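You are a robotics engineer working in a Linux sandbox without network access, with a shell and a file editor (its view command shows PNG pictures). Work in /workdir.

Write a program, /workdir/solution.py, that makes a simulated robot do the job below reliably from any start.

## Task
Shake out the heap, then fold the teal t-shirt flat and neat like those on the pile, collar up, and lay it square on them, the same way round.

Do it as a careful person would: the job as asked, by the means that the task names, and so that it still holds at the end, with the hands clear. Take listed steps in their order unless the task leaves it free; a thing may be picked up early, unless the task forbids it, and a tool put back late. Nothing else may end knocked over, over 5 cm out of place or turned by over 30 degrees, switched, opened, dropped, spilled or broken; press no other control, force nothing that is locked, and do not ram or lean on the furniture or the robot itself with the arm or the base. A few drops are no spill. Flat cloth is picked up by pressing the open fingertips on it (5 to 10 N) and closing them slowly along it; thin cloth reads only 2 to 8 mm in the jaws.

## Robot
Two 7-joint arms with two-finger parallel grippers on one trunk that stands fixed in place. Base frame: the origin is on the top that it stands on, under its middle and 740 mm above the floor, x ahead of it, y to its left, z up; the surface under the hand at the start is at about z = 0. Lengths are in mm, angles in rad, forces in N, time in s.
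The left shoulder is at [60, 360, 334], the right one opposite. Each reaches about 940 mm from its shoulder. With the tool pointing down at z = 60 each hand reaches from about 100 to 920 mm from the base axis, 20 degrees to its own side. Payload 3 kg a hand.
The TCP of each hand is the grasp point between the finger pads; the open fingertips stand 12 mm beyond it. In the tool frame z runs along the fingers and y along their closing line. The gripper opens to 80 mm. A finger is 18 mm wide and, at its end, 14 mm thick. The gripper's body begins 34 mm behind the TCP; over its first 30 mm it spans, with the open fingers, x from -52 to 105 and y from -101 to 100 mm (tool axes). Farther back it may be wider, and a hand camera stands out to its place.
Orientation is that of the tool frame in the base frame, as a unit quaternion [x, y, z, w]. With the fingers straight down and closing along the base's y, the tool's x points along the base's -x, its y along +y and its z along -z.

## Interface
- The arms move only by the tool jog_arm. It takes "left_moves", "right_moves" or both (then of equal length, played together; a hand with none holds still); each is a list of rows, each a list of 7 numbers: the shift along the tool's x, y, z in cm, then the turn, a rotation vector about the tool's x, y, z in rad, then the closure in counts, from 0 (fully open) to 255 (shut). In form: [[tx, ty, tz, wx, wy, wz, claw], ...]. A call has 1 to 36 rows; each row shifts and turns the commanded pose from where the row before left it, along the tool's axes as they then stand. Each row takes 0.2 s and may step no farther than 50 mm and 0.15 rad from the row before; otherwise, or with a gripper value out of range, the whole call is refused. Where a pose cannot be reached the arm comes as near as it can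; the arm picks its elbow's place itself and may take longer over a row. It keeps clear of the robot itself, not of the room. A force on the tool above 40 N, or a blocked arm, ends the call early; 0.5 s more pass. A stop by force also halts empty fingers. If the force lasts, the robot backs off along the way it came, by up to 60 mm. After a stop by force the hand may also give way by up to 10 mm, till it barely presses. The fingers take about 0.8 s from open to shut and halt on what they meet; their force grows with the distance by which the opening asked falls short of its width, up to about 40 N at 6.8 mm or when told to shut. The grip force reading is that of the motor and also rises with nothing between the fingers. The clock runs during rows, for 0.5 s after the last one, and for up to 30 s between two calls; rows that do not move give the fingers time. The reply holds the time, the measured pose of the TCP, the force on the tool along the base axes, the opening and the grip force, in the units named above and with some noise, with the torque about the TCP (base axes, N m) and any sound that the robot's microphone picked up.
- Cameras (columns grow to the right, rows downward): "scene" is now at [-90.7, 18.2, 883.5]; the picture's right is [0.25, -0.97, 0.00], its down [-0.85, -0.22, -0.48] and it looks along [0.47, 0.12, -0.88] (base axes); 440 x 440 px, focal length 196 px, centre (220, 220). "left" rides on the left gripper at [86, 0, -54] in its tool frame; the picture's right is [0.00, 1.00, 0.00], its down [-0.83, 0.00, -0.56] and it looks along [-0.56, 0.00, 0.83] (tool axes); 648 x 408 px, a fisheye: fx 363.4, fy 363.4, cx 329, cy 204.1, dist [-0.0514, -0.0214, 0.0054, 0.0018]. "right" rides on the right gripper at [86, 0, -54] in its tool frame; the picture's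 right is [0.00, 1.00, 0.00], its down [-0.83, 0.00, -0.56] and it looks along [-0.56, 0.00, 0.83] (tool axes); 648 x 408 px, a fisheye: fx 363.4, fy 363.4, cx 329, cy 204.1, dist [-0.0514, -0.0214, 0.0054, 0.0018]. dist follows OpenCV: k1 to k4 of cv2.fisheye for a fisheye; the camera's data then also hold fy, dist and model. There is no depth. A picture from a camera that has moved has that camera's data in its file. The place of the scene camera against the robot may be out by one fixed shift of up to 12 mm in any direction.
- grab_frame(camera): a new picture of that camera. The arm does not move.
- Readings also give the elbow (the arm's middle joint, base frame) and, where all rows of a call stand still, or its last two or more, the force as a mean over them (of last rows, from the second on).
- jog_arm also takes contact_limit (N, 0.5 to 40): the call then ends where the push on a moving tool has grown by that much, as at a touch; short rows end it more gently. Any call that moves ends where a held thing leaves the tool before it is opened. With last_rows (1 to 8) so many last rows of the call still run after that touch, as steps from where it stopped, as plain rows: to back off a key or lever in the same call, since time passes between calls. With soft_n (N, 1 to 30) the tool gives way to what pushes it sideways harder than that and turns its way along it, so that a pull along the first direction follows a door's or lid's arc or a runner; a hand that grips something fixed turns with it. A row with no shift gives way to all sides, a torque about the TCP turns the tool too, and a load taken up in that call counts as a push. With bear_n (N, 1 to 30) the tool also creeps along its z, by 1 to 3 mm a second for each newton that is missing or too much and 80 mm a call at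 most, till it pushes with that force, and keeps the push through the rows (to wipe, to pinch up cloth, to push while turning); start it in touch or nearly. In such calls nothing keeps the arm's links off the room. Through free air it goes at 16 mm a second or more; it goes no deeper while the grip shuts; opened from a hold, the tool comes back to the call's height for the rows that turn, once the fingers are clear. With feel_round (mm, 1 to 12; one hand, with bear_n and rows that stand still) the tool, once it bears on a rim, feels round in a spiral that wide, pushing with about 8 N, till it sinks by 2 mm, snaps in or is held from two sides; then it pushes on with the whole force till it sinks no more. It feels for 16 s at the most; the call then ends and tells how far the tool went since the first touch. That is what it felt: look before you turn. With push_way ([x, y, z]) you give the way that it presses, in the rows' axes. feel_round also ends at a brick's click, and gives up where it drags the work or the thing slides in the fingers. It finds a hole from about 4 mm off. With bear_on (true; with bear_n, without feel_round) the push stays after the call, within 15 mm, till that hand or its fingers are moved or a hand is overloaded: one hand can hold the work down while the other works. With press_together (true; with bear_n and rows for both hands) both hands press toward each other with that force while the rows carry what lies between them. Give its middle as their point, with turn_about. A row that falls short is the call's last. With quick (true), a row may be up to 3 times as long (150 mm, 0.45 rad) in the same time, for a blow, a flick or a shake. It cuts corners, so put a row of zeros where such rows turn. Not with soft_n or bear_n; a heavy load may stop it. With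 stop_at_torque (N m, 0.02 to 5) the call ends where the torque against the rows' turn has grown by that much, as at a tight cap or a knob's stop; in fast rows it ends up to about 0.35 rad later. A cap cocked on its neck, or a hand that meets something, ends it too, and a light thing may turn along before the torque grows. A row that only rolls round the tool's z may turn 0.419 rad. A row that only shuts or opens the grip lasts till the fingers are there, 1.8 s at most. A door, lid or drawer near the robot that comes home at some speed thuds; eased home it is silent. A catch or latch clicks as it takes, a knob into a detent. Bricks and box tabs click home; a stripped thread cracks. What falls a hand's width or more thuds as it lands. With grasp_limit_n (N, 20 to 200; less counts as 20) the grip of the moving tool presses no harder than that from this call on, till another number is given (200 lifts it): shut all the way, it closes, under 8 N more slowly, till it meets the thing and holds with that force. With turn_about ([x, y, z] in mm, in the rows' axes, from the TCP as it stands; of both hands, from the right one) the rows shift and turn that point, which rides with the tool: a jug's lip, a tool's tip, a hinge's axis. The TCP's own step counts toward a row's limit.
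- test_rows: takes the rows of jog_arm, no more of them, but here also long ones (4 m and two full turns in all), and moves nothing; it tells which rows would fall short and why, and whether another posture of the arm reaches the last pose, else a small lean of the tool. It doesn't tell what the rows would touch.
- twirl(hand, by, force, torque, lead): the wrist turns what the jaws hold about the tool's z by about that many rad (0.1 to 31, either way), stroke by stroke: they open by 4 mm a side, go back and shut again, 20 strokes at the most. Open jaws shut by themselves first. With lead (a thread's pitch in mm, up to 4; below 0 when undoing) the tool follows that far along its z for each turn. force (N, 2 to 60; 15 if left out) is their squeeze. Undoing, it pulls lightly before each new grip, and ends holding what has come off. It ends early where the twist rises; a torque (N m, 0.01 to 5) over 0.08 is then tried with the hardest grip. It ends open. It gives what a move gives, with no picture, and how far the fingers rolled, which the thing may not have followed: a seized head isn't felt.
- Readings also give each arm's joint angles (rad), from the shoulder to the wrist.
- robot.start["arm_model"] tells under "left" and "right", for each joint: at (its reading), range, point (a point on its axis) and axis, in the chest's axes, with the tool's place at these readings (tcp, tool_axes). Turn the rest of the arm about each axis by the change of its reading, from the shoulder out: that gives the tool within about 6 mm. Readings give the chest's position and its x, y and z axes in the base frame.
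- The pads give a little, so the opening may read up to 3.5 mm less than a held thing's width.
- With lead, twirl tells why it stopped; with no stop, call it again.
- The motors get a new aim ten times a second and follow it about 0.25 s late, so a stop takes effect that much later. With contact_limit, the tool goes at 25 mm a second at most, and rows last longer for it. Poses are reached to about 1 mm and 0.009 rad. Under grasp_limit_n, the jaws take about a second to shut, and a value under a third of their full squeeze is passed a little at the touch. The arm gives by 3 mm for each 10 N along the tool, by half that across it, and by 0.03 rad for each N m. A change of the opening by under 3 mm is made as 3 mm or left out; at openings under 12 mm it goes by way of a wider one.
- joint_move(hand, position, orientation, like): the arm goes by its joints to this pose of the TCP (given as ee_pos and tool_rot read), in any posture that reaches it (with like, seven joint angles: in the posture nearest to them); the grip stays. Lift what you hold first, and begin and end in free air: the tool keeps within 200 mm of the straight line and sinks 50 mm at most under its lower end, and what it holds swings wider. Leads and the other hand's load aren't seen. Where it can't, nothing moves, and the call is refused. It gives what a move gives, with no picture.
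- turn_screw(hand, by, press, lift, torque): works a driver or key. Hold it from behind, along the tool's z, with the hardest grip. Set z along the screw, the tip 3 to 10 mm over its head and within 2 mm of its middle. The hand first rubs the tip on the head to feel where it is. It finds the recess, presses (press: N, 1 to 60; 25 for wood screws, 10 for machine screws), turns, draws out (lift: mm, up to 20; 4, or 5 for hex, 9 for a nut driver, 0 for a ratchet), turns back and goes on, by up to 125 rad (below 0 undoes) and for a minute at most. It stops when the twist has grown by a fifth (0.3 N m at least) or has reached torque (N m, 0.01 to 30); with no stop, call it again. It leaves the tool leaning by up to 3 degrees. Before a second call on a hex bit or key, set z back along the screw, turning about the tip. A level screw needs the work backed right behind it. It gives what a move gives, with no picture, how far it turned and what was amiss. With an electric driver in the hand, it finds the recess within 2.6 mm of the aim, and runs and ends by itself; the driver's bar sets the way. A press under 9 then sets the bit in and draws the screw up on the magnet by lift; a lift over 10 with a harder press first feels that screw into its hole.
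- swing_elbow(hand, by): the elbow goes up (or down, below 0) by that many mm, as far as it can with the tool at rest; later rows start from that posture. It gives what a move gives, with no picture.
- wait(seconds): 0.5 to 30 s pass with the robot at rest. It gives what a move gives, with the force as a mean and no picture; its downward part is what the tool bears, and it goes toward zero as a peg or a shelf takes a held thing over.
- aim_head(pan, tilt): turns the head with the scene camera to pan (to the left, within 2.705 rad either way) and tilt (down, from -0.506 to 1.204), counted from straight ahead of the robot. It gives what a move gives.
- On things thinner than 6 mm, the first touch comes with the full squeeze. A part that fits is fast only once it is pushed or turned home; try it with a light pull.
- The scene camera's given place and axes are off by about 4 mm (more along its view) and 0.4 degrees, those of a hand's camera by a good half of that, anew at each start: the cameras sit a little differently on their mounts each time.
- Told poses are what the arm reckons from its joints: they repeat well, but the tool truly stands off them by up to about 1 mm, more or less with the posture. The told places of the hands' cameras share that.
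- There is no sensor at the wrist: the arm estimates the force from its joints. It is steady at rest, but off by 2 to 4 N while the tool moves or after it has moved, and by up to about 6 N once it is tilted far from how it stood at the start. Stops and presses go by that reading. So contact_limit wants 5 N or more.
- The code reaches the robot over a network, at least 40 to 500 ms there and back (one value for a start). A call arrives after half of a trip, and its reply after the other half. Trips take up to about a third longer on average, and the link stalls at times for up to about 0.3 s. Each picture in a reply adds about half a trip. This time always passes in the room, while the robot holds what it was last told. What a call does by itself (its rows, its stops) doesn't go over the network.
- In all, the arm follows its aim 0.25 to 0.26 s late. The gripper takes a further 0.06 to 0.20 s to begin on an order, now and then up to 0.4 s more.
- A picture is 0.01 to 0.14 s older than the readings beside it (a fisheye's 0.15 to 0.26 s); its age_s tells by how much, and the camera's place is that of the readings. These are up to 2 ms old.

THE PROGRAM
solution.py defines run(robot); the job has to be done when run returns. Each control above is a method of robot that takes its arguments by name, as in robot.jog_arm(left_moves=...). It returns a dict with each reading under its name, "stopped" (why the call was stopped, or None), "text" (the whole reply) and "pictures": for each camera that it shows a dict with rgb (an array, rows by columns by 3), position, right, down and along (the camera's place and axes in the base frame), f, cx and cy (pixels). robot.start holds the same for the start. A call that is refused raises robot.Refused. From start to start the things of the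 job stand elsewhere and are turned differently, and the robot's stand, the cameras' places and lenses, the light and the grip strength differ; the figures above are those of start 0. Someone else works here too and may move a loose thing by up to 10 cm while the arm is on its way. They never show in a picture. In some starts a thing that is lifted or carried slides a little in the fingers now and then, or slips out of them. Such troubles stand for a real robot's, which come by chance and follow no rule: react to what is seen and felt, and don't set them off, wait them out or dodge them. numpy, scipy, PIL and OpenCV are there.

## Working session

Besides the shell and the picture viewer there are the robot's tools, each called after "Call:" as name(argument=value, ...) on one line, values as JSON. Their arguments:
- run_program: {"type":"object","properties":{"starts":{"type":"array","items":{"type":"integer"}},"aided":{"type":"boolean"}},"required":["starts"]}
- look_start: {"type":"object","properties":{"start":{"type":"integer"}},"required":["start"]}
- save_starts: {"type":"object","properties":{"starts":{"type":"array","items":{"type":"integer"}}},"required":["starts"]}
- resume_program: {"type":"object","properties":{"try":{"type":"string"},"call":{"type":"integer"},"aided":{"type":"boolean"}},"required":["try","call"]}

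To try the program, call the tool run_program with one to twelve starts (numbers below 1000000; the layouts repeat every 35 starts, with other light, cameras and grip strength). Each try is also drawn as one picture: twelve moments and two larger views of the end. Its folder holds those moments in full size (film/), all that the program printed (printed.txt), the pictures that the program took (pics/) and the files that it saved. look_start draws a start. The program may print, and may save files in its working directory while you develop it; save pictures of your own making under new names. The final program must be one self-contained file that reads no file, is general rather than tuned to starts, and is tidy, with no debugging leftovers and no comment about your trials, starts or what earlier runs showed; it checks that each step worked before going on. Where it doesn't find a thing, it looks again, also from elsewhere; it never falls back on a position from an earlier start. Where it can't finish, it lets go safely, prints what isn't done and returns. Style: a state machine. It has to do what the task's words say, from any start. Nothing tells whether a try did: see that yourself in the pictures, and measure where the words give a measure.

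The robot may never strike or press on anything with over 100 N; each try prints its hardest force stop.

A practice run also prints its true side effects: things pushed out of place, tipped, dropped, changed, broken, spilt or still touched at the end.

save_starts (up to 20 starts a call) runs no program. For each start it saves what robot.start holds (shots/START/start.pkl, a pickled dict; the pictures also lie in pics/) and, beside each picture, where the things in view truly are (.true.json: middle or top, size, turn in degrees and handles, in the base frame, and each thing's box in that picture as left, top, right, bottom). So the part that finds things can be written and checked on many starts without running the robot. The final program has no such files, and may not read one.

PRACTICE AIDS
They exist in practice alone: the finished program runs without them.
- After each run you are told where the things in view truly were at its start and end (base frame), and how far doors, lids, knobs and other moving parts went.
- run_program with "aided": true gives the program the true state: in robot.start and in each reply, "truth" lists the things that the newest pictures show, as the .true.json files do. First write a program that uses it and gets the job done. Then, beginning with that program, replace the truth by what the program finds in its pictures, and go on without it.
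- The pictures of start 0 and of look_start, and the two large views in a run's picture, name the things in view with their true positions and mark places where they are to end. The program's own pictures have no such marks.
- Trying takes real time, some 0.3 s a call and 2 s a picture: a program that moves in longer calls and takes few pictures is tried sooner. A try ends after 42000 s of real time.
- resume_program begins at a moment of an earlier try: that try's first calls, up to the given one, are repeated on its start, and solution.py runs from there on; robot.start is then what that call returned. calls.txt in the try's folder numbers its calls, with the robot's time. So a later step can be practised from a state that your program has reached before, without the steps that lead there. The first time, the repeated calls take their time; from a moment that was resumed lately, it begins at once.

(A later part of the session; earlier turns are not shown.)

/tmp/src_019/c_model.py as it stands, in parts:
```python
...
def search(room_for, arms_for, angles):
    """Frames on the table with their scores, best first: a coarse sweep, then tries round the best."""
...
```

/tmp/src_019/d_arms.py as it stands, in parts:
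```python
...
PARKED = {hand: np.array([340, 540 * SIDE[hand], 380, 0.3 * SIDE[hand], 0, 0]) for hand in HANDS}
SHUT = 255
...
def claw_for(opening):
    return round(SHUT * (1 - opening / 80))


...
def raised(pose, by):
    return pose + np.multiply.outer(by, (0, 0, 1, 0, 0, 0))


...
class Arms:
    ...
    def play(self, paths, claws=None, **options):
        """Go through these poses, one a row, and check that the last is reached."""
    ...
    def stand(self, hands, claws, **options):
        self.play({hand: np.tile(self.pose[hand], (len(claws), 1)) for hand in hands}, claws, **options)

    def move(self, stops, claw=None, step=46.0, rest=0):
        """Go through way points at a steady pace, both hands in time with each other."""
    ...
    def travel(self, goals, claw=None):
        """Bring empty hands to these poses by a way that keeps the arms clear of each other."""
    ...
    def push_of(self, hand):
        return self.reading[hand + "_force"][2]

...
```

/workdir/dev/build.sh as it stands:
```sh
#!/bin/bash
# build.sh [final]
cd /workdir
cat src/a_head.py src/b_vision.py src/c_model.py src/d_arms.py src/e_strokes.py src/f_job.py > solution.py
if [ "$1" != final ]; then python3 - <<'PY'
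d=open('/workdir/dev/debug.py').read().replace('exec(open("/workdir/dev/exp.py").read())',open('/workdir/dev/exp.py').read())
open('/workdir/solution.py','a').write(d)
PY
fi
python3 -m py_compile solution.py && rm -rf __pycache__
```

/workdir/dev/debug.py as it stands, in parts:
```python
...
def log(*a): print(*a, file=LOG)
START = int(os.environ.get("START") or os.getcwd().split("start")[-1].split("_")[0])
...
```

View /tmp/a.png

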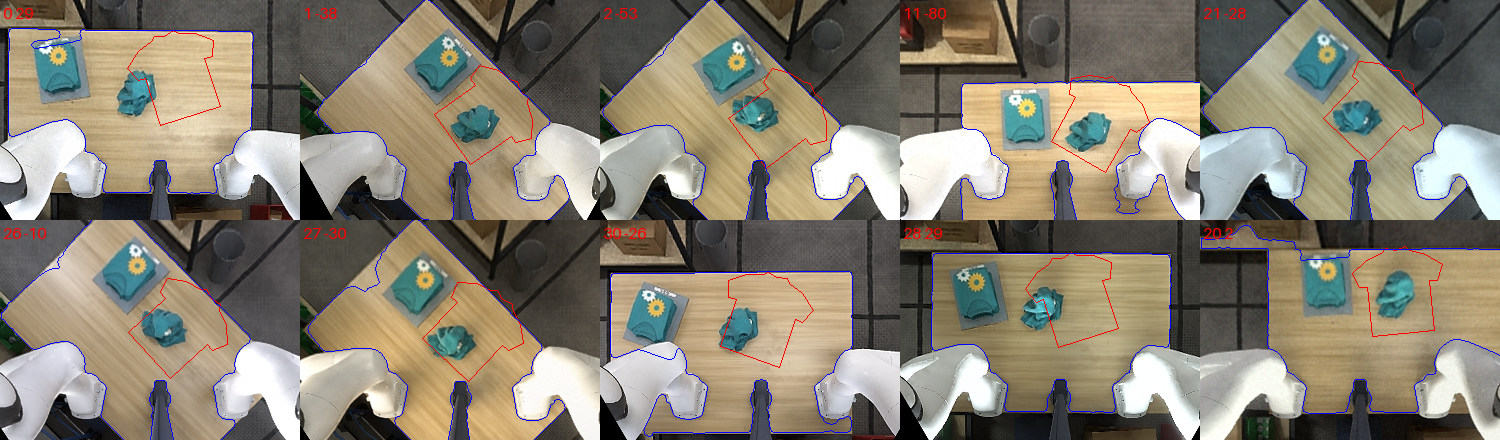

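```bash
cd /workdir && cat > dev/edges.py <<'E'
"""edges.py RUN...: the small-step presses, z and force call by call"""
import sys,re,ast,glob,numpy as np
for n in sys.argv[1:]:
  for f in sorted(glob.glob(f'/workdir/runs/{int(n):03d}_*/log.txt')):
    L=open(f).read().split('\n'); i=0; st=''
    def parse(l): return {m.group(1):(ast.literal_eval(m.group(2)),float(m.group(3)),ast.literal_eval(m.group(4)),ast.literal_eval(m.group(5))) for m in re.finditer(r"\('(.)', (\[[^]]*\]), ([\d.]+), (\[[^]]*\]), 'q', (\[[^]]*\])\)",l)}
    while i<len(L):
        if L[i].startswith('STATE'): st=L[i].split()[1]
        if re.match(r'\s+\d+ jog 1 ',L[i]) and re.match(r'\s+\d+ jog 1 ',L[i+1]):
            j=i
            while re.match(r'\s+\d+ jog 1 ',L[j]): j+=1
            rows=[(parse(l),re.search(r'limit at (\d+)',l)) for l in L[i-1:j+2] if ' jog ' in l]
            for h in 'lr':
                R=[(r[h],s) for r,s in rows if h in r]
                if not R: continue
                p=R[0][0][0]; d=np.hypot(p[0]-60,p[1]-(360 if h=='l' else -360))
                print(f.split('_')[1].split('/')[0][5:],st[:6],h,'d%d'%d,'q5,6',R[0][0][3][4:6],' '.join('%d:%d%s%s'%(r[0][2],r[2][2],'!'+s.group(1) if s else '','w%.0f'%r[1] if r[1]<20 else '') for r,s in R))
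            i=j
        i+=1
E
python3 dev/edges.py 19
```

```text
11 pick_u r d259 q5,6 [-0.3, 0.2] 22:2 22:3 21:3 21:3 20:3 20:3 20:3 20:3 19:4 19:4 18:5 19:4w4
11 pick_u r d343 q5,6 [-0.7, 0.0] 21:0 20:0 20:2 19:3 19:4 19:4 18:6 19:8w6
11 pick_u r d327 q5,6 [0.4, -0.0] 21:1 21:0 20:1 19:3 19:3 18:3 18:3 18:2 18:6 18:4w4
11 spread l d587 q5,6 [-0.3, 1.8] 378:0w3 378:-2w3 378:-1w3 380:-1w3 380:-1w3 380:-1w3
11 spread r d256 q5,6 [0.7, 2.0] 380:0w4 380:0w4 380:0w5 380:-1w4 380:0w4 380:0w4
11 recove l d332 q5,6 [0.0, 1.3] 380:0 381:0
11 recove r d321 q5,6 [0.4, 1.7] 574:2 574:2
11 recove l d332 q5,6 [-0.0, 1.3] 380:-1 380:-1
11 recove r d329 q5,6 [0.9, 2.4] 585:-2 585:-2
11 recove l d332 q5,6 [0.0, 1.3] 380:0 380:0
11 recove r d305 q5,6 [0.8, 2.4] 567:0 567:0
13 spread l d788 q5,6 [-0.4, 0.6] 379:0w5 379:1w5 377:1w4 377:1w4 380:0w4 271:2w4 380:0w4
13 spread r d185 q5,6 [0.4, 1.8] 380:1w2 380:2w2 380:2w2 380:2w3 380:0w2 300:1w2 380:-1w2
13 turn_o l d651 q5,6 [-0.0, 0.8] 22:0 21:1 20:0 19:2 18:-1 17:0 16:1 16:3 16:2 15:5 15:5 15:5 15:7 15:7w3 478:0w2
13 turn_o r d265 q5,6 [0.3, 0.3] 23:0 22:0 21:0 20:1 19:2 19:2 18:2 17:2 17:4 17:6 17:6w4 477:1w4
13 fold_s l d333 q5,6 [-0.4, -0.0] 21:1 20:0 19:-1 18:0 17:1 16:1 16:2 15:2 15:4 15:4 14:7 15:8w3 24:2w3
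13 fold_s r d627 q5,6 [-0.7, 0.7] 21:1 20:1 19:2 18:2 18:2 17:2 17:2 17:2 16:1 15:2 15:2 15:3 14:5 15:6w4 30:1w4
13 spread l d541 q5,6 [0.0, 1.7] 378:1w3 378:-1w3 378:1w3 378:0w3 378:0w3 378:1w3 380:0w3 381:0w3
13 spread r d535 q5,6 [0.2, 1.7] 380:0w5 380:0w3 380:1w3 381:0w3 381:0w3 381:-1w3 379:1w3 379:0w3
13 spread l d710 q5,6 [-0.3, 0.8] 378:1w4 377:2w4 378:0w4 377:2w5 378:1w3 380:1w3 380:1w3 380:0w3
13 spread r d278 q5,6 [0.3, 1.4] 378:1w2 379:2w2 378:-1w2 378:1w3 379:0w2 380:1w2 380:2w2 380:-1w2
13 turn_o l d641 q5,6 [-0.6, 0.7] 22:0 20:0 19:1 18:1 17:0 16:2 15:2 15:2 15:3 14:4 14:4 14:5 14:5 14:5 14:8w3 478:2w3
13 turn_o r d330 q5,6 [-0.2, 0.2] 22:3 22:2 20:1 20:2 19:3 19:3 19:3 18:2 16:2 17:2 16:4 16:6 16:5w2 480:2w2
13 fold_s l d342 q5,6 [-1.2, 0.2] 21:2 21:2 20:1 19:2 18:4 18:4 17:2 17:2 17:2 16:3 16:3 15:3 15:3 15:5 15:5 15:6 15:7w3 25:3w3
13 fold_s r d618 q5,6 [0.5, 0.6] 22:2 20:1 20:0 18:2 17:2 16:2 16:2 16:3 16:3 15:4 15:4 15:5 15:7 15:6w3 31:1w3
13 fold_s l d457 q5,6 [-0.3, 0.7] 22:0 22:0 21:1 20:1 19:2 18:4 18:4 17:4 17:4 17:6 17:4w4 25:0w4
13 fold_s r d262 q5,6 [1.0, 0.6] 23:1 22:0 21:0 21:0 20:0 18:0 18:2 17:2 17:6 17:6w3 30:1w3
13 fold_h l d350 q5,6 [-0.0, 0.0] 23:1 22:2 22:1 20:1 19:1 18:1 18:2 17:4 17:4 17:4 17:4 17:4 16:8 16:6w5 41:2w5
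13 fold_h r d335 q5,6 [-0.3, -0.0] 23:0 22:1 21:2 21:2 21:2 21:2 19:2 18:3 18:3 17:3 17:3 17:3 17:3 17:3 17:7 17:7w2 38:2w2
13 carry l d545 q5,6 [-0.0, 0.4] 28:2 28:2 27:2 26:0 25:3 25:3 24:2 24:1 23:2 23:3 23:3 22:3 22:4 22:4 21:4 21:4 21:4 21:4 21:6 22:10w8 320:1w7
13 carry r d326 q5,6 [-0.5, -0.0] 28:2 28:2 27:2 27:1 26:2 25:3 25:3 24:3 24:3 24:3 24:2 23:2 23:2 23:3 23:3 22:5 22:4w8 321:2w7
2 spread l d668 q5,6 [0.1, 1.1] 378:2w5 378:1w5 378:1w4 379:0w4 379:2w4 380:0w4
2 spread r d363 q5,6 [0.1, 1.2] 381:0w4 381:1w5 381:0w4 380:1w4 380:-1w4 381:-1w4
2 turn_o l d590 q5,6 [0.7, 0.7] 24:0 22:0 21:1 20:2 20:2 20:2 19:2 18:1 18:2 17:4 17:4 17:4 17:7 17:5w3 478:-2w2
2 turn_o r d319 q5,6 [-0.5, 0.6] 23:2 23:2 22:2 22:2 22:2 21:1 20:1 19:2 18:2 18:2 18:2 18:2 17:5 17:4 17:5 17:5w2 479:0w2
2 fold_s l d258 q5,6 [0.1, 0.2] 22:3 22:2 21:3 21:3 19:2 18:1 17:1 16:0 16:1 15:4 15:4!47
2 fold_s r d280 q5,6 [-1.2, 0.2] 22:0 21:0 20:1 19:0 18:0 17:0 16:2 16:3 16:3 16:3 16:1!47
2 fold_s l d263 q5,6 [-0.7, 0.3] 23:3 23:3 22:2 22:2 21:2 21:2 21:2 20:1 19:0 18:1 17:2 16:3 16:3!48
2 fold_s r d288 q5,6 [-1.3, 0.6] 23:0 22:0 21:-1 20:-1 19:0 19:0 17:1 17:4 17:4 17:5 17:3 17:2 17:1!48
2 fold_s l d265 q5,6 [-0.5, 0.5] 23:2 22:2 21:1 20:3 20:3 19:3 19:3 18:3 18:3 17:3 17:3 17:3!45
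2 fold_s r d288 q5,6 [-1.3, 0.3] 23:0 22:1 20:1 20:0 18:1 18:1 16:1 16:2 16:4 16:3 16:1 16:1!45
2 spread l d682 q5,6 [-0.2, 1.0] 379:0w5 379:1w5 378:1w5 379:0w5 378:1w5 378:1w5 381:0w5 381:1w5
2 spread r d355 q5,6 [0.2, 1.3] 380:0w4 380:0w4 380:0w2 380:1w2 380:2w2 381:1w2 380:0w2 380:0w2
2 spread l d622 q5,6 [0.2, 1.6] 377:0w3 377:0w3 376:1w3 377:0w3 376:1w4 376:0w4 381:0w3 382:1w3 379:1w3
2 spread r d396 q5,6 [0.3, 1.6] 379:1w3 379:1w3 379:1w3 379:2w3 378:2w3 380:2w3 379:2w3 379:1w3 380:0w3
2 turn_o l d320 q5,6 [-0.9, 0.4] 22:1 21:1 20:1 19:1 18:2 17:2 17:2 17:5 17:6 17:4w4
2 turn_o r d671 q5,6 [0.2, 0.7] 22:3 22:1 21:4 21:6 21:4w0
20 spread l d691 q5,6 [0.0, 0.9] 377:0w4 378:0w4 379:-1w4 379:0w4 380:0w4
20 spread r d683 q5,6 [-0.0, 1.0] 381:0w5 381:0w5 380:0w5 380:0w5 380:0w5
20 fold_h l d584 q5,6 [0.2, -0.1] 25:-2 24:0 23:-1 22:0 21:-1 21:-1 20:0 19:1 18:1 18:1 17:2 17:3 17:4 17:6 17:6w4 40:0w4
20 fold_h r d284 q5,6 [1.1, 0.6] 25:1 24:1 23:0 22:0 22:0 21:0 20:1 19:3 19:4 19:4 19:5 19:7w4 41:1w4
20 spread l d706 q5,6 [-0.1, 0.8] 376:0w5 376:0w5 376:-1w5 376:0w5 376:0w4 376:-2w4 380:-2w4 379:0w4 380:-1w4
20 spread r d677 q5,6 [0.1, 1.0] 379:1w2 378:0w2 378:1w2 378:0w2 378:1w2 378:0w2 380:0w2 380:0w2 380:0w2
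20 turn_o l d533 q5,6 [-0.5, 0.7] 22:0 21:0 20:0 19:-1 18:0 17:1 17:1 16:3 16:4 16:7 16:4w2 478:0w2
20 turn_o r d307 q5,6 [1.2, 0.6] 23:0 22:2 21:1 20:1 19:0 18:0 17:3 17:3 17:3 17:4 17:6 17:8w3 478:-1w3
21 pick_u r d353 q5,6 [-0.7, 0.1] 21:0 20:0 19:1 19:2 18:3 18:3 18:5 18:5w3
21 spread l d649 q5,6 [0.2, 1.5] 379:0w5 378:1w5 378:-1w5 380:1w4 380:1w4 380:0w4
21 spread r d475 q5,6 [0.0, 1.2] 380:-1w2 381:-1w2 382:-1w2 380:-1w2 380:-1w2 380:-1w2
21 turn_o l d303 q5,6 [1.3, 0.3] 22:0 21:1 20:1 19:2 18:2 17:2 17:2 16:3 16:5 16:4w2 478:1w2
21 turn_o r d413 q5,6 [-0.6, 0.5] 23:0 21:0 20:1 19:1 18:1 18:2 16:3 16:4 16:10 16:4w3 479:-1w3
21 fold_s l d354 q5,6 [0.2, 0.3] 21:1 20:1 19:0 18:1 17:1 17:2 16:4 16:4 16:4 16:4 16:14 16:7!47w4 16:5w4
21 fold_s r d386 q5,6 [-0.3, 0.1] 21:1 20:1 19:1 18:1 17:1 16:1 15:2 15:3 15:4 15:4 14:6 15:1!47w4 15:1w4
21 fold_h l d289 q5,6 [1.0, 0.5] 26:0 25:0 25:0 24:1 23:1 22:1 21:0 20:1 19:2 19:3 19:4 18:8 19:6w5 42:1w4
21 fold_h r d489 q5,6 [-0.2, 0.0] 25:0 24:0 23:0 22:0 21:0 20:1 19:1 18:2 18:2 17:3 17:4 17:5 17:5w6 40:0w2
22 spread l d610 q5,6 [-0.2, 1.8] 378:-1w5 377:-3w6 377:-4w6 380:-2w3 380:0w3 380:-1w3
22 spread r d429 q5,6 [0.0, 1.2] 382:0w4 382:-1w4 383:0w4 379:0w4 379:0w4 380:-1w4
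22 fold_s l d334 q5,6 [-1.1, 0.1] 21:-1 20:-1 19:0 18:-1 17:-1 16:0 15:1 15:2 15:3 15:3 15:5 15:6 15:8w4 24:0w4
22 fold_s r d708 q5,6 [-0.7, 0.8] 21:1 19:1 18:1 18:1 16:1 16:1 15:3 15:4 15:6 15:6 15:5w3 29:1w3
22 fold_s l d457 q5,6 [-0.3, 0.7] 23:-2 22:-1 21:-1 20:-1 19:0 18:0 17:-1 17:2 17:5 17:5w4 25:0w4
22 fold_s r d353 q5,6 [0.2, 0.3] 22:2 21:2 21:2 20:2 20:2 19:2 19:2 19:2 18:2 17:1 16:3 16:5 16:4w4 31:1w4
22 fold_h l d340 q5,6 [0.1, 0.0] 24:0 22:0 21:-1 21:-1 20:-1 19:0 18:0 18:1 17:3 17:2 16:4 16:4 16:5 16:8 16:7w4 40:0w4
22 fold_h r d370 q5,6 [-0.0, 0.1] 24:2 24:2 22:2 21:1 20:1 19:2 19:2 19:2 18:2 18:2 17:4 17:4 17:5 17:5 16:7 17:6w4 41:2w3
24 spread l d634 q5,6 [-0.5, 1.6] 379:1w5 379:2w6 379:1w6 380:0w5 380:0w5 380:1w5
24 spread r d439 q5,6 [-0.0, 1.2] 381:-1w5 381:1w5 381:1w5 379:1w4 379:0w4 380:0w4
24 fold_s l d325 q5,6 [-0.8, 0.4] 23:4 23:4 22:4 22:4 21:2 21:2 20:3 20:3 20:3 19:3 19:3 18:1 17:2 16:3 16:3 16:4 16:4 16:5 16:9 16:5!51w3 16:6w3
24 fold_s r d726 q5,6 [-0.8, 1.0] 20:1 19:1 18:1 17:1 16:2 15:2 15:2 15:3 15:3 14:4 14:4 14:5 15:2!51w4 15:1w4
24 spread l d603 q5,6 [-0.2, 1.8] 380:3w3 379:2w3 378:3w3 379:0w3 379:1w3 379:2w3 379:2w3 380:3w3
24 spread r d580 q5,6 [0.1, 1.7] 381:1w3 380:1w3 380:1w3 379:1w3 380:2w3 380:2w3 380:1w3 380:1w3
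24 spread l d629 q5,6 [-0.1, 1.5] 377:1w2 377:2w2 377:2w2 377:0w3 380:2w2 381:1w2 379:2w2
24 spread r d440 q5,6 [0.0, 1.2] 377:1w4 377:0w5 378:0w3 378:1w4 379:1w3 380:0w3 379:1w3
24 turn_o l d316 q5,6 [-1.3, 0.3] 22:2 22:2 21:1 20:1 19:2 19:2 18:2 18:2 18:2 17:3 17:3 16:2 16:3 16:3 16:5 16:4 16:5 16:9w3 478:3w2
24 turn_o r d302 q5,6 [-0.5, 0.3] 23:2 22:2 21:2 21:2 20:2 20:2 18:2 18:2 17:3 17:3 17:3 16:4 16:7 16:8w3 479:1w3
24 fold_s l d347 q5,6 [-1.1, 0.1] 20:3 20:3 20:3 19:4 19:4 18:4 18:3 18:4 18:4 17:5 17:4 17:4 16:5 16:2w3 26:2w3
24 fold_s r d706 q5,6 [-0.6, 0.8] 21:1 20:1 19:2 19:2 19:2 18:1 16:0 15:1 15:1 14:3 14:3 14:5 14:5 14:5 14:7 14:8w4 30:2w4
24 fold_s l d712 q5,6 [-0.6, 1.1] 22:2 21:1 21:1 20:1 19:1 18:3 18:3 18:3 18:3 17:5 17:5 17:5 17:7 17:7w4 29:2w4
24 fold_s r d336 q5,6 [-0.9, 0.0] 21:0 20:0 19:-1 18:0 17:0 16:1 15:1 15:2 14:4 14:5 14:7w4 24:2w4
24 fold_h l d337 q5,6 [-0.0, 0.0] 25:3 24:2 24:2 23:3 23:3 22:3 22:3 22:2 22:2 21:4 20:4 20:4 20:4 20:7 20:5w2 38:1w1
24 fold_h r d406 q5,6 [-0.2, 0.1] 24:1 24:1 23:2 21:2 21:2 20:1 19:2 19:3 18:3 19:3 19:3 18:3 18:3 17:3 17:4 17:4 17:4 16:6 16:8w3 42:2w3
27 pick_u r d333 q5,6 [0.4, -0.0] 21:1 20:2 20:2 19:2 19:2 18:3 18:3 18:4 18:4 18:5 17:6w4
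27 spread l d630 q5,6 [-0.1, 1.3] 377:-2w4 377:-2w4 380:-1w4 380:-2w4 380:-1w4
27 spread r d308 q5,6 [-0.3, 1.3] 382:0w4 381:2w4 380:0w4 380:0w4 380:0w4
27 spread l d621 q5,6 [0.2, 1.3] 378:-1w4 378:-2w4 378:-4w4 377:-4w4 381:-3w4 381:-2w4 380:-2w4
27 spread r d319 q5,6 [0.2, 1.3] 380:1w5 381:2w5 381:3w4 381:0w4 379:1w4 379:1w4 380:0w4
27 pick_u r d313 q5,6 [0.1, 0.2] 22:2 21:3 21:3 21:3 21:3 20:4 20:3 19:4 19:4 19:4 19:5 18:5 18:5w4
27 spread l d629 q5,6 [-0.1, 1.6] 378:0w3 378:0w3 378:0w3 378:0w3 379:-2w3 379:0w3 380:-1w3
27 spread r d359 q5,6 [-0.2, 1.1] 382:2w4 382:1w4 382:1w4 383:2w3 380:3w3 383:1w3 377:2w3
27 turn_o l d288 q5,6 [-0.9, 0.2] 22:-1 21:-1 20:0 19:0 18:0 17:1 16:2 16:2 16:4 16:10 16:7 16:1 16:4 16:0 17:1!48
27 turn_o r d523 q5,6 [-0.5, 0.4] 22:2 21:3 21:3 21:3 20:4 20:3 19:4 19:4 19:4 18:4 18:4 17:2 17:3 16:2 16:2 16:4 16:3!48
27 pick_u r d281 q5,6 [0.4, 0.2] 23:1 22:1 21:1 20:2 19:2 18:4 18:4 18:6 18:5w4
27 spread l d621 q5,6 [-1.0, 1.6] 378:-1w4 378:-1w4 377:-2w5 377:-1w5 378:-1w5 377:0w5 380:-3w4 379:0w4
27 spread r d307 q5,6 [0.1, 1.3] 380:2w4 381:1w4 380:3w4 381:2w4 381:2w4 382:2w4 379:1w4 379:4w4
28 spread l d557 q5,6 [0.0, 1.2] 376:-2w6 376:-1w4 380:-2w4 380:-2w4 380:-2w4
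28 spread r d690 q5,6 [-0.0, 0.9] 381:1w4 381:2w4 380:0w4 379:2w4 381:2w4
28 fold_h l d515 q5,6 [0.1, 0.1] 36:-1 35:-1 34:0 33:-1 31:-1 31:0 29:0 28:0 27:0 26:0 25:0 24:1 23:0 22:0 21:0 20:0 19:0 18:0 18:0 17:2 17:5 17:6w5 41:0w4
28 fold_h r d319 q5,6 [0.4, -0.0] 24:1 23:1 22:2 22:3 21:2 21:2 21:2 20:2 19:3 19:3 18:2 18:1 17:2 17:5 17:5 16:6 16:8w6 40:2w2
30 spread l d613 q5,6 [-0.2, 1.8] 377:1w4 378:2w4 378:2w4 380:1w4 380:0w4 380:-1w4
30 spread r d475 q5,6 [-0.0, 1.2] 381:1w3 381:0w3 382:0w3 380:0w3 380:0w3 380:0w3
30 spread l d634 q5,6 [-0.2, 1.6] 377:2w2 377:0w2 378:-1w2 378:0w2 380:-2w2 380:-1w2 380:0w2
30 spread r d428 q5,6 [0.1, 1.2] 381:0w4 380:0w5 380:1w5 381:0w6 380:0w4 381:0w4 379:1w4
30 pick_u r d305 q5,6 [1.6, 0.5] 21:1 20:1 20:2 19:3 19:3 19:3 18:5 18:5 18:6 18:7w6
30 spread l d615 q5,6 [-0.2, 1.8] 380:-1w5 379:-2w5 379:1w5 379:0w5 378:0w5 379:2w4 379:0w4 381:1w4
30 spread r d477 q5,6 [0.6, 1.4] 380:1w5 380:0w5 380:0w6 380:0w4 380:0w4 380:1w4 380:1w4 380:-1w4
30 spread l d444 q5,6 [-0.2, 1.1] 380:0w4 379:1w4 380:-1w4 380:-2w5 380:-1w3 380:0w4 379:-1w3 380:0w3
30 spread r d640 q5,6 [-0.1, 1.5] 377:0w4 376:0w4 376:0w5 376:0w5 376:-1w5 375:0w2 380:0w2 381:1w2
30 fold_h l d310 q5,6 [0.4, -0.0] 24:2 24:2 23:1 22:2 21:2 21:2 20:3 20:2 19:2 19:1 18:2 18:2 17:3 17:3 17:4 17:4 16:6 17:7w6 41:-1w4
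30 fold_h r d411 q5,6 [-0.1, 0.1] 25:0 24:1 23:0 22:0 21:0 20:0 19:0 18:1 18:2 16:3 16:3 16:3 16:5 16:5w4 41:0w3
30 recove l d332 q5,6 [-0.3, 1.3] 380:-1 380:-1
30 recove r d622 q5,6 [0.2, 1.8] 363:1 363:1
30 recove l d332 q5,6 [0.0, 1.3] 380:0 380:0
30 recove r d622 q5,6 [-0.0, 1.8] 366:0 366:0
30 recove l d333 q5,6 [0.0, 1.3] 380:-1 381:-2
30 recove r d624 q5,6 [-0.0, 1.8] 363:0 363:0
6 recove r d226 q5,6 [0.2, 1.5] 380:-1 380:-1
6 spread l d472 q5,6 [0.1, 1.2] 380:-2w2 380:-1w2 381:-1w2 380:-2w2 380:0w2 380:-2w3 380:-2w2 380:0w2
6 spread r d613 q5,6 [-0.4, 1.9] 378:0w6 377:-1w6 377:-2w6 378:-1w7 378:-2w7 378:-2w8 380:-4w6 380:-2w6
6 regrip l d326 q5,6 [1.2, 0.2] 21:-1 20:-1 19:0 18:-1 17:1 16:2 16:3 16:3 16:4 16:6 16:7w4
6 regrip r d564 q5,6 [-0.4, 0.5] 21:0 20:0 19:0 19:0 18:-1 16:1 16:1 15:2 15:2 15:4 15:4 15:4 14:7 14:7w3
6 spread l d465 q5,6 [0.1, 1.2] 379:-2w4 379:-1w4 378:0w4 378:-2w4 379:-2w4 379:0w4 379:-1w4 379:-2w4
6 spread r d612 q5,6 [-0.2, 1.8] 378:-2w2 378:-2w2 378:-2w2 378:-3w2 378:0w3 378:-2w3 380:-3w2 379:1w2
6 fold_s l d329 q5,6 [-0.8, 0.0] 21:0 20:0 19:0 18:0 17:0 16:-1 16:2 15:3 15:4 15:4 15:5 15:7w5 24:0w3
6 fold_s r d702 q5,6 [-0.7, 0.9] 21:0 20:3 20:3 19:0 19:0 17:2 18:2 16:4 17:4 16:4 16:4 16:4 15:4 15:4 14:5 15:6w4 32:-1w4
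6 fold_h l d333 q5,6 [0.2, 0.0] 23:-2 22:0 22:0 20:0 20:-1 19:0 18:0 17:1 17:4 17:4 17:4 16:5 16:6w5 38:-1w3
6 fold_h r d373 q5,6 [-0.3, 0.1] 24:0 23:0 22:-2 21:-1 20:0 19:0 18:2 18:3 18:3 17:3 17:3 17:3 17:4 17:4 16:5 16:5w4 42:1w3
8 spread l d609 q5,6 [-0.5, 1.9] 378:-2w5 377:-1w5 377:0w3 380:0w3 380:0w3 380:0w3
8 spread r d431 q5,6 [-0.0, 1.2] 381:0w3 381:0w3 382:-1w3 379:1w3 380:2w3 379:1w3
8 turn_o l d536 q5,6 [-0.8, 0.5] 23:1 21:1 20:1 19:2 18:1 17:2 16:2 16:2 16:3 16:3 16:4 16:6 16:6w3 478:1w3
8 turn_o r d354 q5,6 [-0.5, 0.4] 22:1 21:1 20:1 19:0 17:1 16:1 16:2 16:2 16:4 16:4 16:4 16:13 16:7w3 478:0w3
8 fold_s l d441 q5,6 [-0.2, 0.7] 23:-1 22:0 21:0 20:1 19:0 18:1 18:2 17:3 17:4 17:4 17:6 17:7 17:1!48 17:1w3
8 fold_s r d340 q5,6 [0.1, 0.3] 22:1 21:1 20:2 19:2 18:1 17:2 16:3 16:3 16:4 16:4 16:4 16:9 15:35 16:4!48 16:4w3
8 fold_h l d322 q5,6 [-0.5, -0.0] 23:1 23:2 23:2 22:2 22:2 21:2 21:2 21:2 20:2 20:2 19:2 19:3 18:3 18:3 18:3 18:3 17:4 17:4 17:5 17:5 17:6 17:6w6 40:0w3
8 fold_h r d372 q5,6 [-0.0, 0.1] 23:1 22:1 21:1 20:1 19:1 18:2 18:2 18:2 17:3 17:3 17:4 17:4 17:4 16:6 16:7w4 41:1w3
```

```bash
cd /workdir && cp dev/exp.py dev/exp_batch.py && cat > dev/exp.py <<'E'
def setup(job):
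    def test():
        a = job.arms; r = job.robot
        rate, limit, soft = {0: (0.15, 5, None), 35: (0.3, 5, None), 70: (0.1, 6, 7), 105: (0.2, 7, 7)}[START]
        a.travel(PARKED, claw=0)
        for x, y, yaw, lean in ((300, -255, 0.3, 0.2), (290, -255, -1.2, 0.0), (330, -210, -0.3, 0.2), (360, -200, 0.5, 0.0), (360, -200, 0.9, 0.2), (600, -250, 0, 0)):
            pose = np.array([x, y, 17 + 6 * lean, yaw, lean, 0])
            a.move({"right": [raised(pose, 80)]}, claw_for(36)); a.move({"right": [pose]}, step=30.0)
            out = []
            for _ in range(2):
                try:
                    a.play({"right": raised(a.pose["right"], -rate * np.arange(1, min(36, int(6 / rate)) + 1))}, contact_limit=limit)
                except Trouble as t:
                    out.append((str(t)[-60:], a.reading["right_ee_pos"][2], a.push_of("right"))); break
            try:
                a.stand(["right"], [*np.linspace(claw_for(36), SHUT, 4), SHUT], **({"soft_n": soft} if soft else {}))
            except Trouble as t: out.append(str(t)[-12:])
            print(x, y, yaw, out, a.reading["right_ee_pos"][2], a.push_of("right"), a.reading["time"])
            a.move({"right": [raised(pose, 80)]}, claw_for(36))
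        return None
    return test
E
dev/build.sh
```

```text
(no output)
```

Call:
run_program(starts=[0,35,70,105], aided=true)

```text
start 0: the program ran to its end; ended at 365 s after 139 calls; force stops 0; side effects: none; picture: runs/020_start0/film.png
truly, at the start (base frame, mm): teal t-shirt middle [414.0, 112.0, 32.0], its own corners (two of the hem, then the upper outer ends) [[488.0, 140.0, 1.0], [422.0, 111.0, 1.0], [337.0, 191.0, 1.0], [489.0, 55.0, 1.0]], the middle of its top edge [327.0, 108.0, 5.0], 21% lying open; folded teal t-shirt middle [520.0, 489.0, 40.0], turned 100.0 degrees; folded teal t-shirt middle [509.0, 477.0, 19.0], turned 98.0 degrees; shirt board middle [528.0, 486.0, 5.0], turned 99.0 degrees
truly, at the end (base frame, mm): teal t-shirt middle [531.0, 489.0, 67.0], its own corners (two of the hem, then the upper outer ends) [[456.0, 400.0, 52.0], [449.0, 514.0, 57.0], [473.0, 550.0, 84.0], [477.0, 477.0, 62.0]], the middle of its top edge [422.0, 459.0, 52.0], 27% lying open; folded teal t-shirt middle [514.0, 487.0, 40.0], turned 104.0 degrees; folded teal t-shirt middle [504.0, 475.0, 19.0], turned 101.0 degrees; shirt board middle [521.0, 484.0, 5.0], turned 102.0 degrees
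300 -255 0.3 [("ose now lies on the row's line, as far along as the tool got", 14.1, 0.0)] 14.1 0.1 22.8
test !a hand fell short of its way pick_up spread turn_over fold_side fold_side fold_half bring_pile carry return_pile

start 35: the program ran to its end; ended at 392 s after 160 calls; force stops 0; side effects: none; picture: runs/020_start35/film.png
truly, at the start (base frame, mm): teal t-shirt middle [414.0, 112.0, 32.0], its own corners (two of the hem, then the upper outer ends) [[488.0, 140.0, 1.0], [421.0, 111.0, 1.0], [337.0, 191.0, 1.0], [489.0, 55.0, 1.0]], the middle of its top edge [327.0, 109.0, 5.0], 21% lying open; folded teal t-shirt middle [520.0, 489.0, 40.0], turned 100.0 degrees; folded teal t-shirt middle [509.0, 477.0, 19.0], turned 98.0 degrees; shirt board middle [528.0, 486.0, 5.0], turned 99.0 degrees
truly, at the end (base frame, mm): teal t-shirt middle [525.0, 478.0, 65.0], its own corners (two of the hem, then the upper outer ends) [[470.0, 376.0, 53.0], [451.0, 514.0, 56.0], [504.0, 428.0, 71.0], [471.0, 468.0, 56.0]], the middle of its top edge [411.0, 442.0, 52.0], 30% lying open; folded teal t-shirt middle [500.0, 479.0, 40.0], turned 108.0 degrees; folded teal t-shirt middle [491.0, 468.0, 19.0], turned 105.0 degrees; shirt board middle [508.0, 476.0, 5.0], turned 107.0 degrees
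300 -255 0.3 [("ose now lies on the row's line, as far along as the tool got", 14.0, 1.0)] 13.8 0.0 15.6
test !a hand fell short of its way pick_up spread turn_over fold_side fold_side fold_half bring_pile bring_pile carry return_pile

start 70: the program ran to its end; ended at 1613 s after 732 calls; force stops 3, the hardest at 53 N; side effects: shirt board was pushed out of place; picture: runs/020_start70/film.png
truly, at the start (base frame, mm): teal t-shirt middle [414.0, 112.0, 32.0], its own corners (two of the hem, then the upper outer ends) [[488.0, 140.0, 1.0], [422.0, 111.0, 1.0], [337.0, 191.0, 1.0], [489.0, 55.0, 1.0]], the middle of its top edge [327.0, 108.0, 5.0], 21% lying open; folded teal t-shirt middle [520.0, 489.0, 40.0], turned 100.0 degrees; folded teal t-shirt middle [509.0, 477.0, 19.0], turned 98.0 degrees; shirt board middle [528.0, 486.0, 5.0], turned 99.0 degrees
truly, at the end (base frame, mm): teal t-shirt middle [423.0, -250.0, 7.0], its own corners (two of the hem, then the upper outer ends) [[653.0, -329.0, 2.0], [553.0, -45.0, 2.0], [290.0, -69.0, 11.0], [422.0, -467.0, 17.0]], the middle of its top edge [424.0, -272.0, 7.0], 70% lying open
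300 -255 0.3 [(' after the stop); the commanded pose is now the measured one', 14.1, 0.5)] 14.0 0.3 20.8
test !a hand fell short of its way pick_up spread turn_over turn_over !stopped in row 1 (right hand): the force fold_side fold_side tuck pick_up spread regrip spread regrip turn_over pick_up spread regrip pick_up spread regrip turn_over pick_up spread regrip pick_up spread turn_over fold_side fold_side fold_half bring_pile bring_pile carry take_off spread regrip turn_over !stopped in row 1 (right hand): the force pick_up spread regrip turn_over pick_up spread regrip spread regrip spread turn_over turn_over turn_over !a hand fell short of its way spread regrip spread

start 105: the program ran to its end; ended at 879 s after 344 calls; force stops 4, the hardest at 62 N; side effects: none; picture: runs/020_start105/film.png
truly, at the start (base frame, mm): teal t-shirt middle [414.0, 112.0, 32.0], its own corners (two of the hem, then the upper outer ends) [[488.0, 140.0, 1.0], [421.0, 111.0, 1.0], [337.0, 191.0, 1.0], [489.0, 55.0, 1.0]], the middle of its top edge [327.0, 109.0, 5.0], 21% lying open; folded teal t-shirt middle [520.0, 489.0, 40.0], turned 100.0 degrees; folded teal t-shirt middle [509.0, 477.0, 19.0], turned 98.0 degrees; shirt board middle [528.0, 486.0, 5.0], turned 99.0 degrees
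truly, at the end (base frame, mm): teal t-shirt middle [540.0, 505.0, 64.0], its own corners (two of the hem, then the upper outer ends) [[430.0, 398.0, 62.0], [415.0, 527.0, 65.0], [476.0, 522.0, 67.0], [524.0, 528.0, 61.0]], the middle of its top edge [452.0, 478.0, 61.0], 28% lying open; folded teal t-shirt middle [512.0, 487.0, 40.0], turned 103.0 degrees; folded teal t-shirt middle [501.0, 474.0, 19.0], turned 100.0 degrees; shirt board middle [519.0, 483.0, 5.0], turned 101.0 degrees
300 -255 0.3 [("ose now lies on the row's line, as far along as the tool got", 13.9, 2.2)] 13.9 1.1 17.3
test !a hand fell short of its way pick_up spread turn_over turn_over turn_over fold_side fold_side fold_half !stopped in row 3 (left hand): the arm wa fold_half !a hand fell short of its way pick_up spread regrip spread turn_over turn_over turn_over turn_over fold_side fold_side fold_half bring_pile carry return_pile
```

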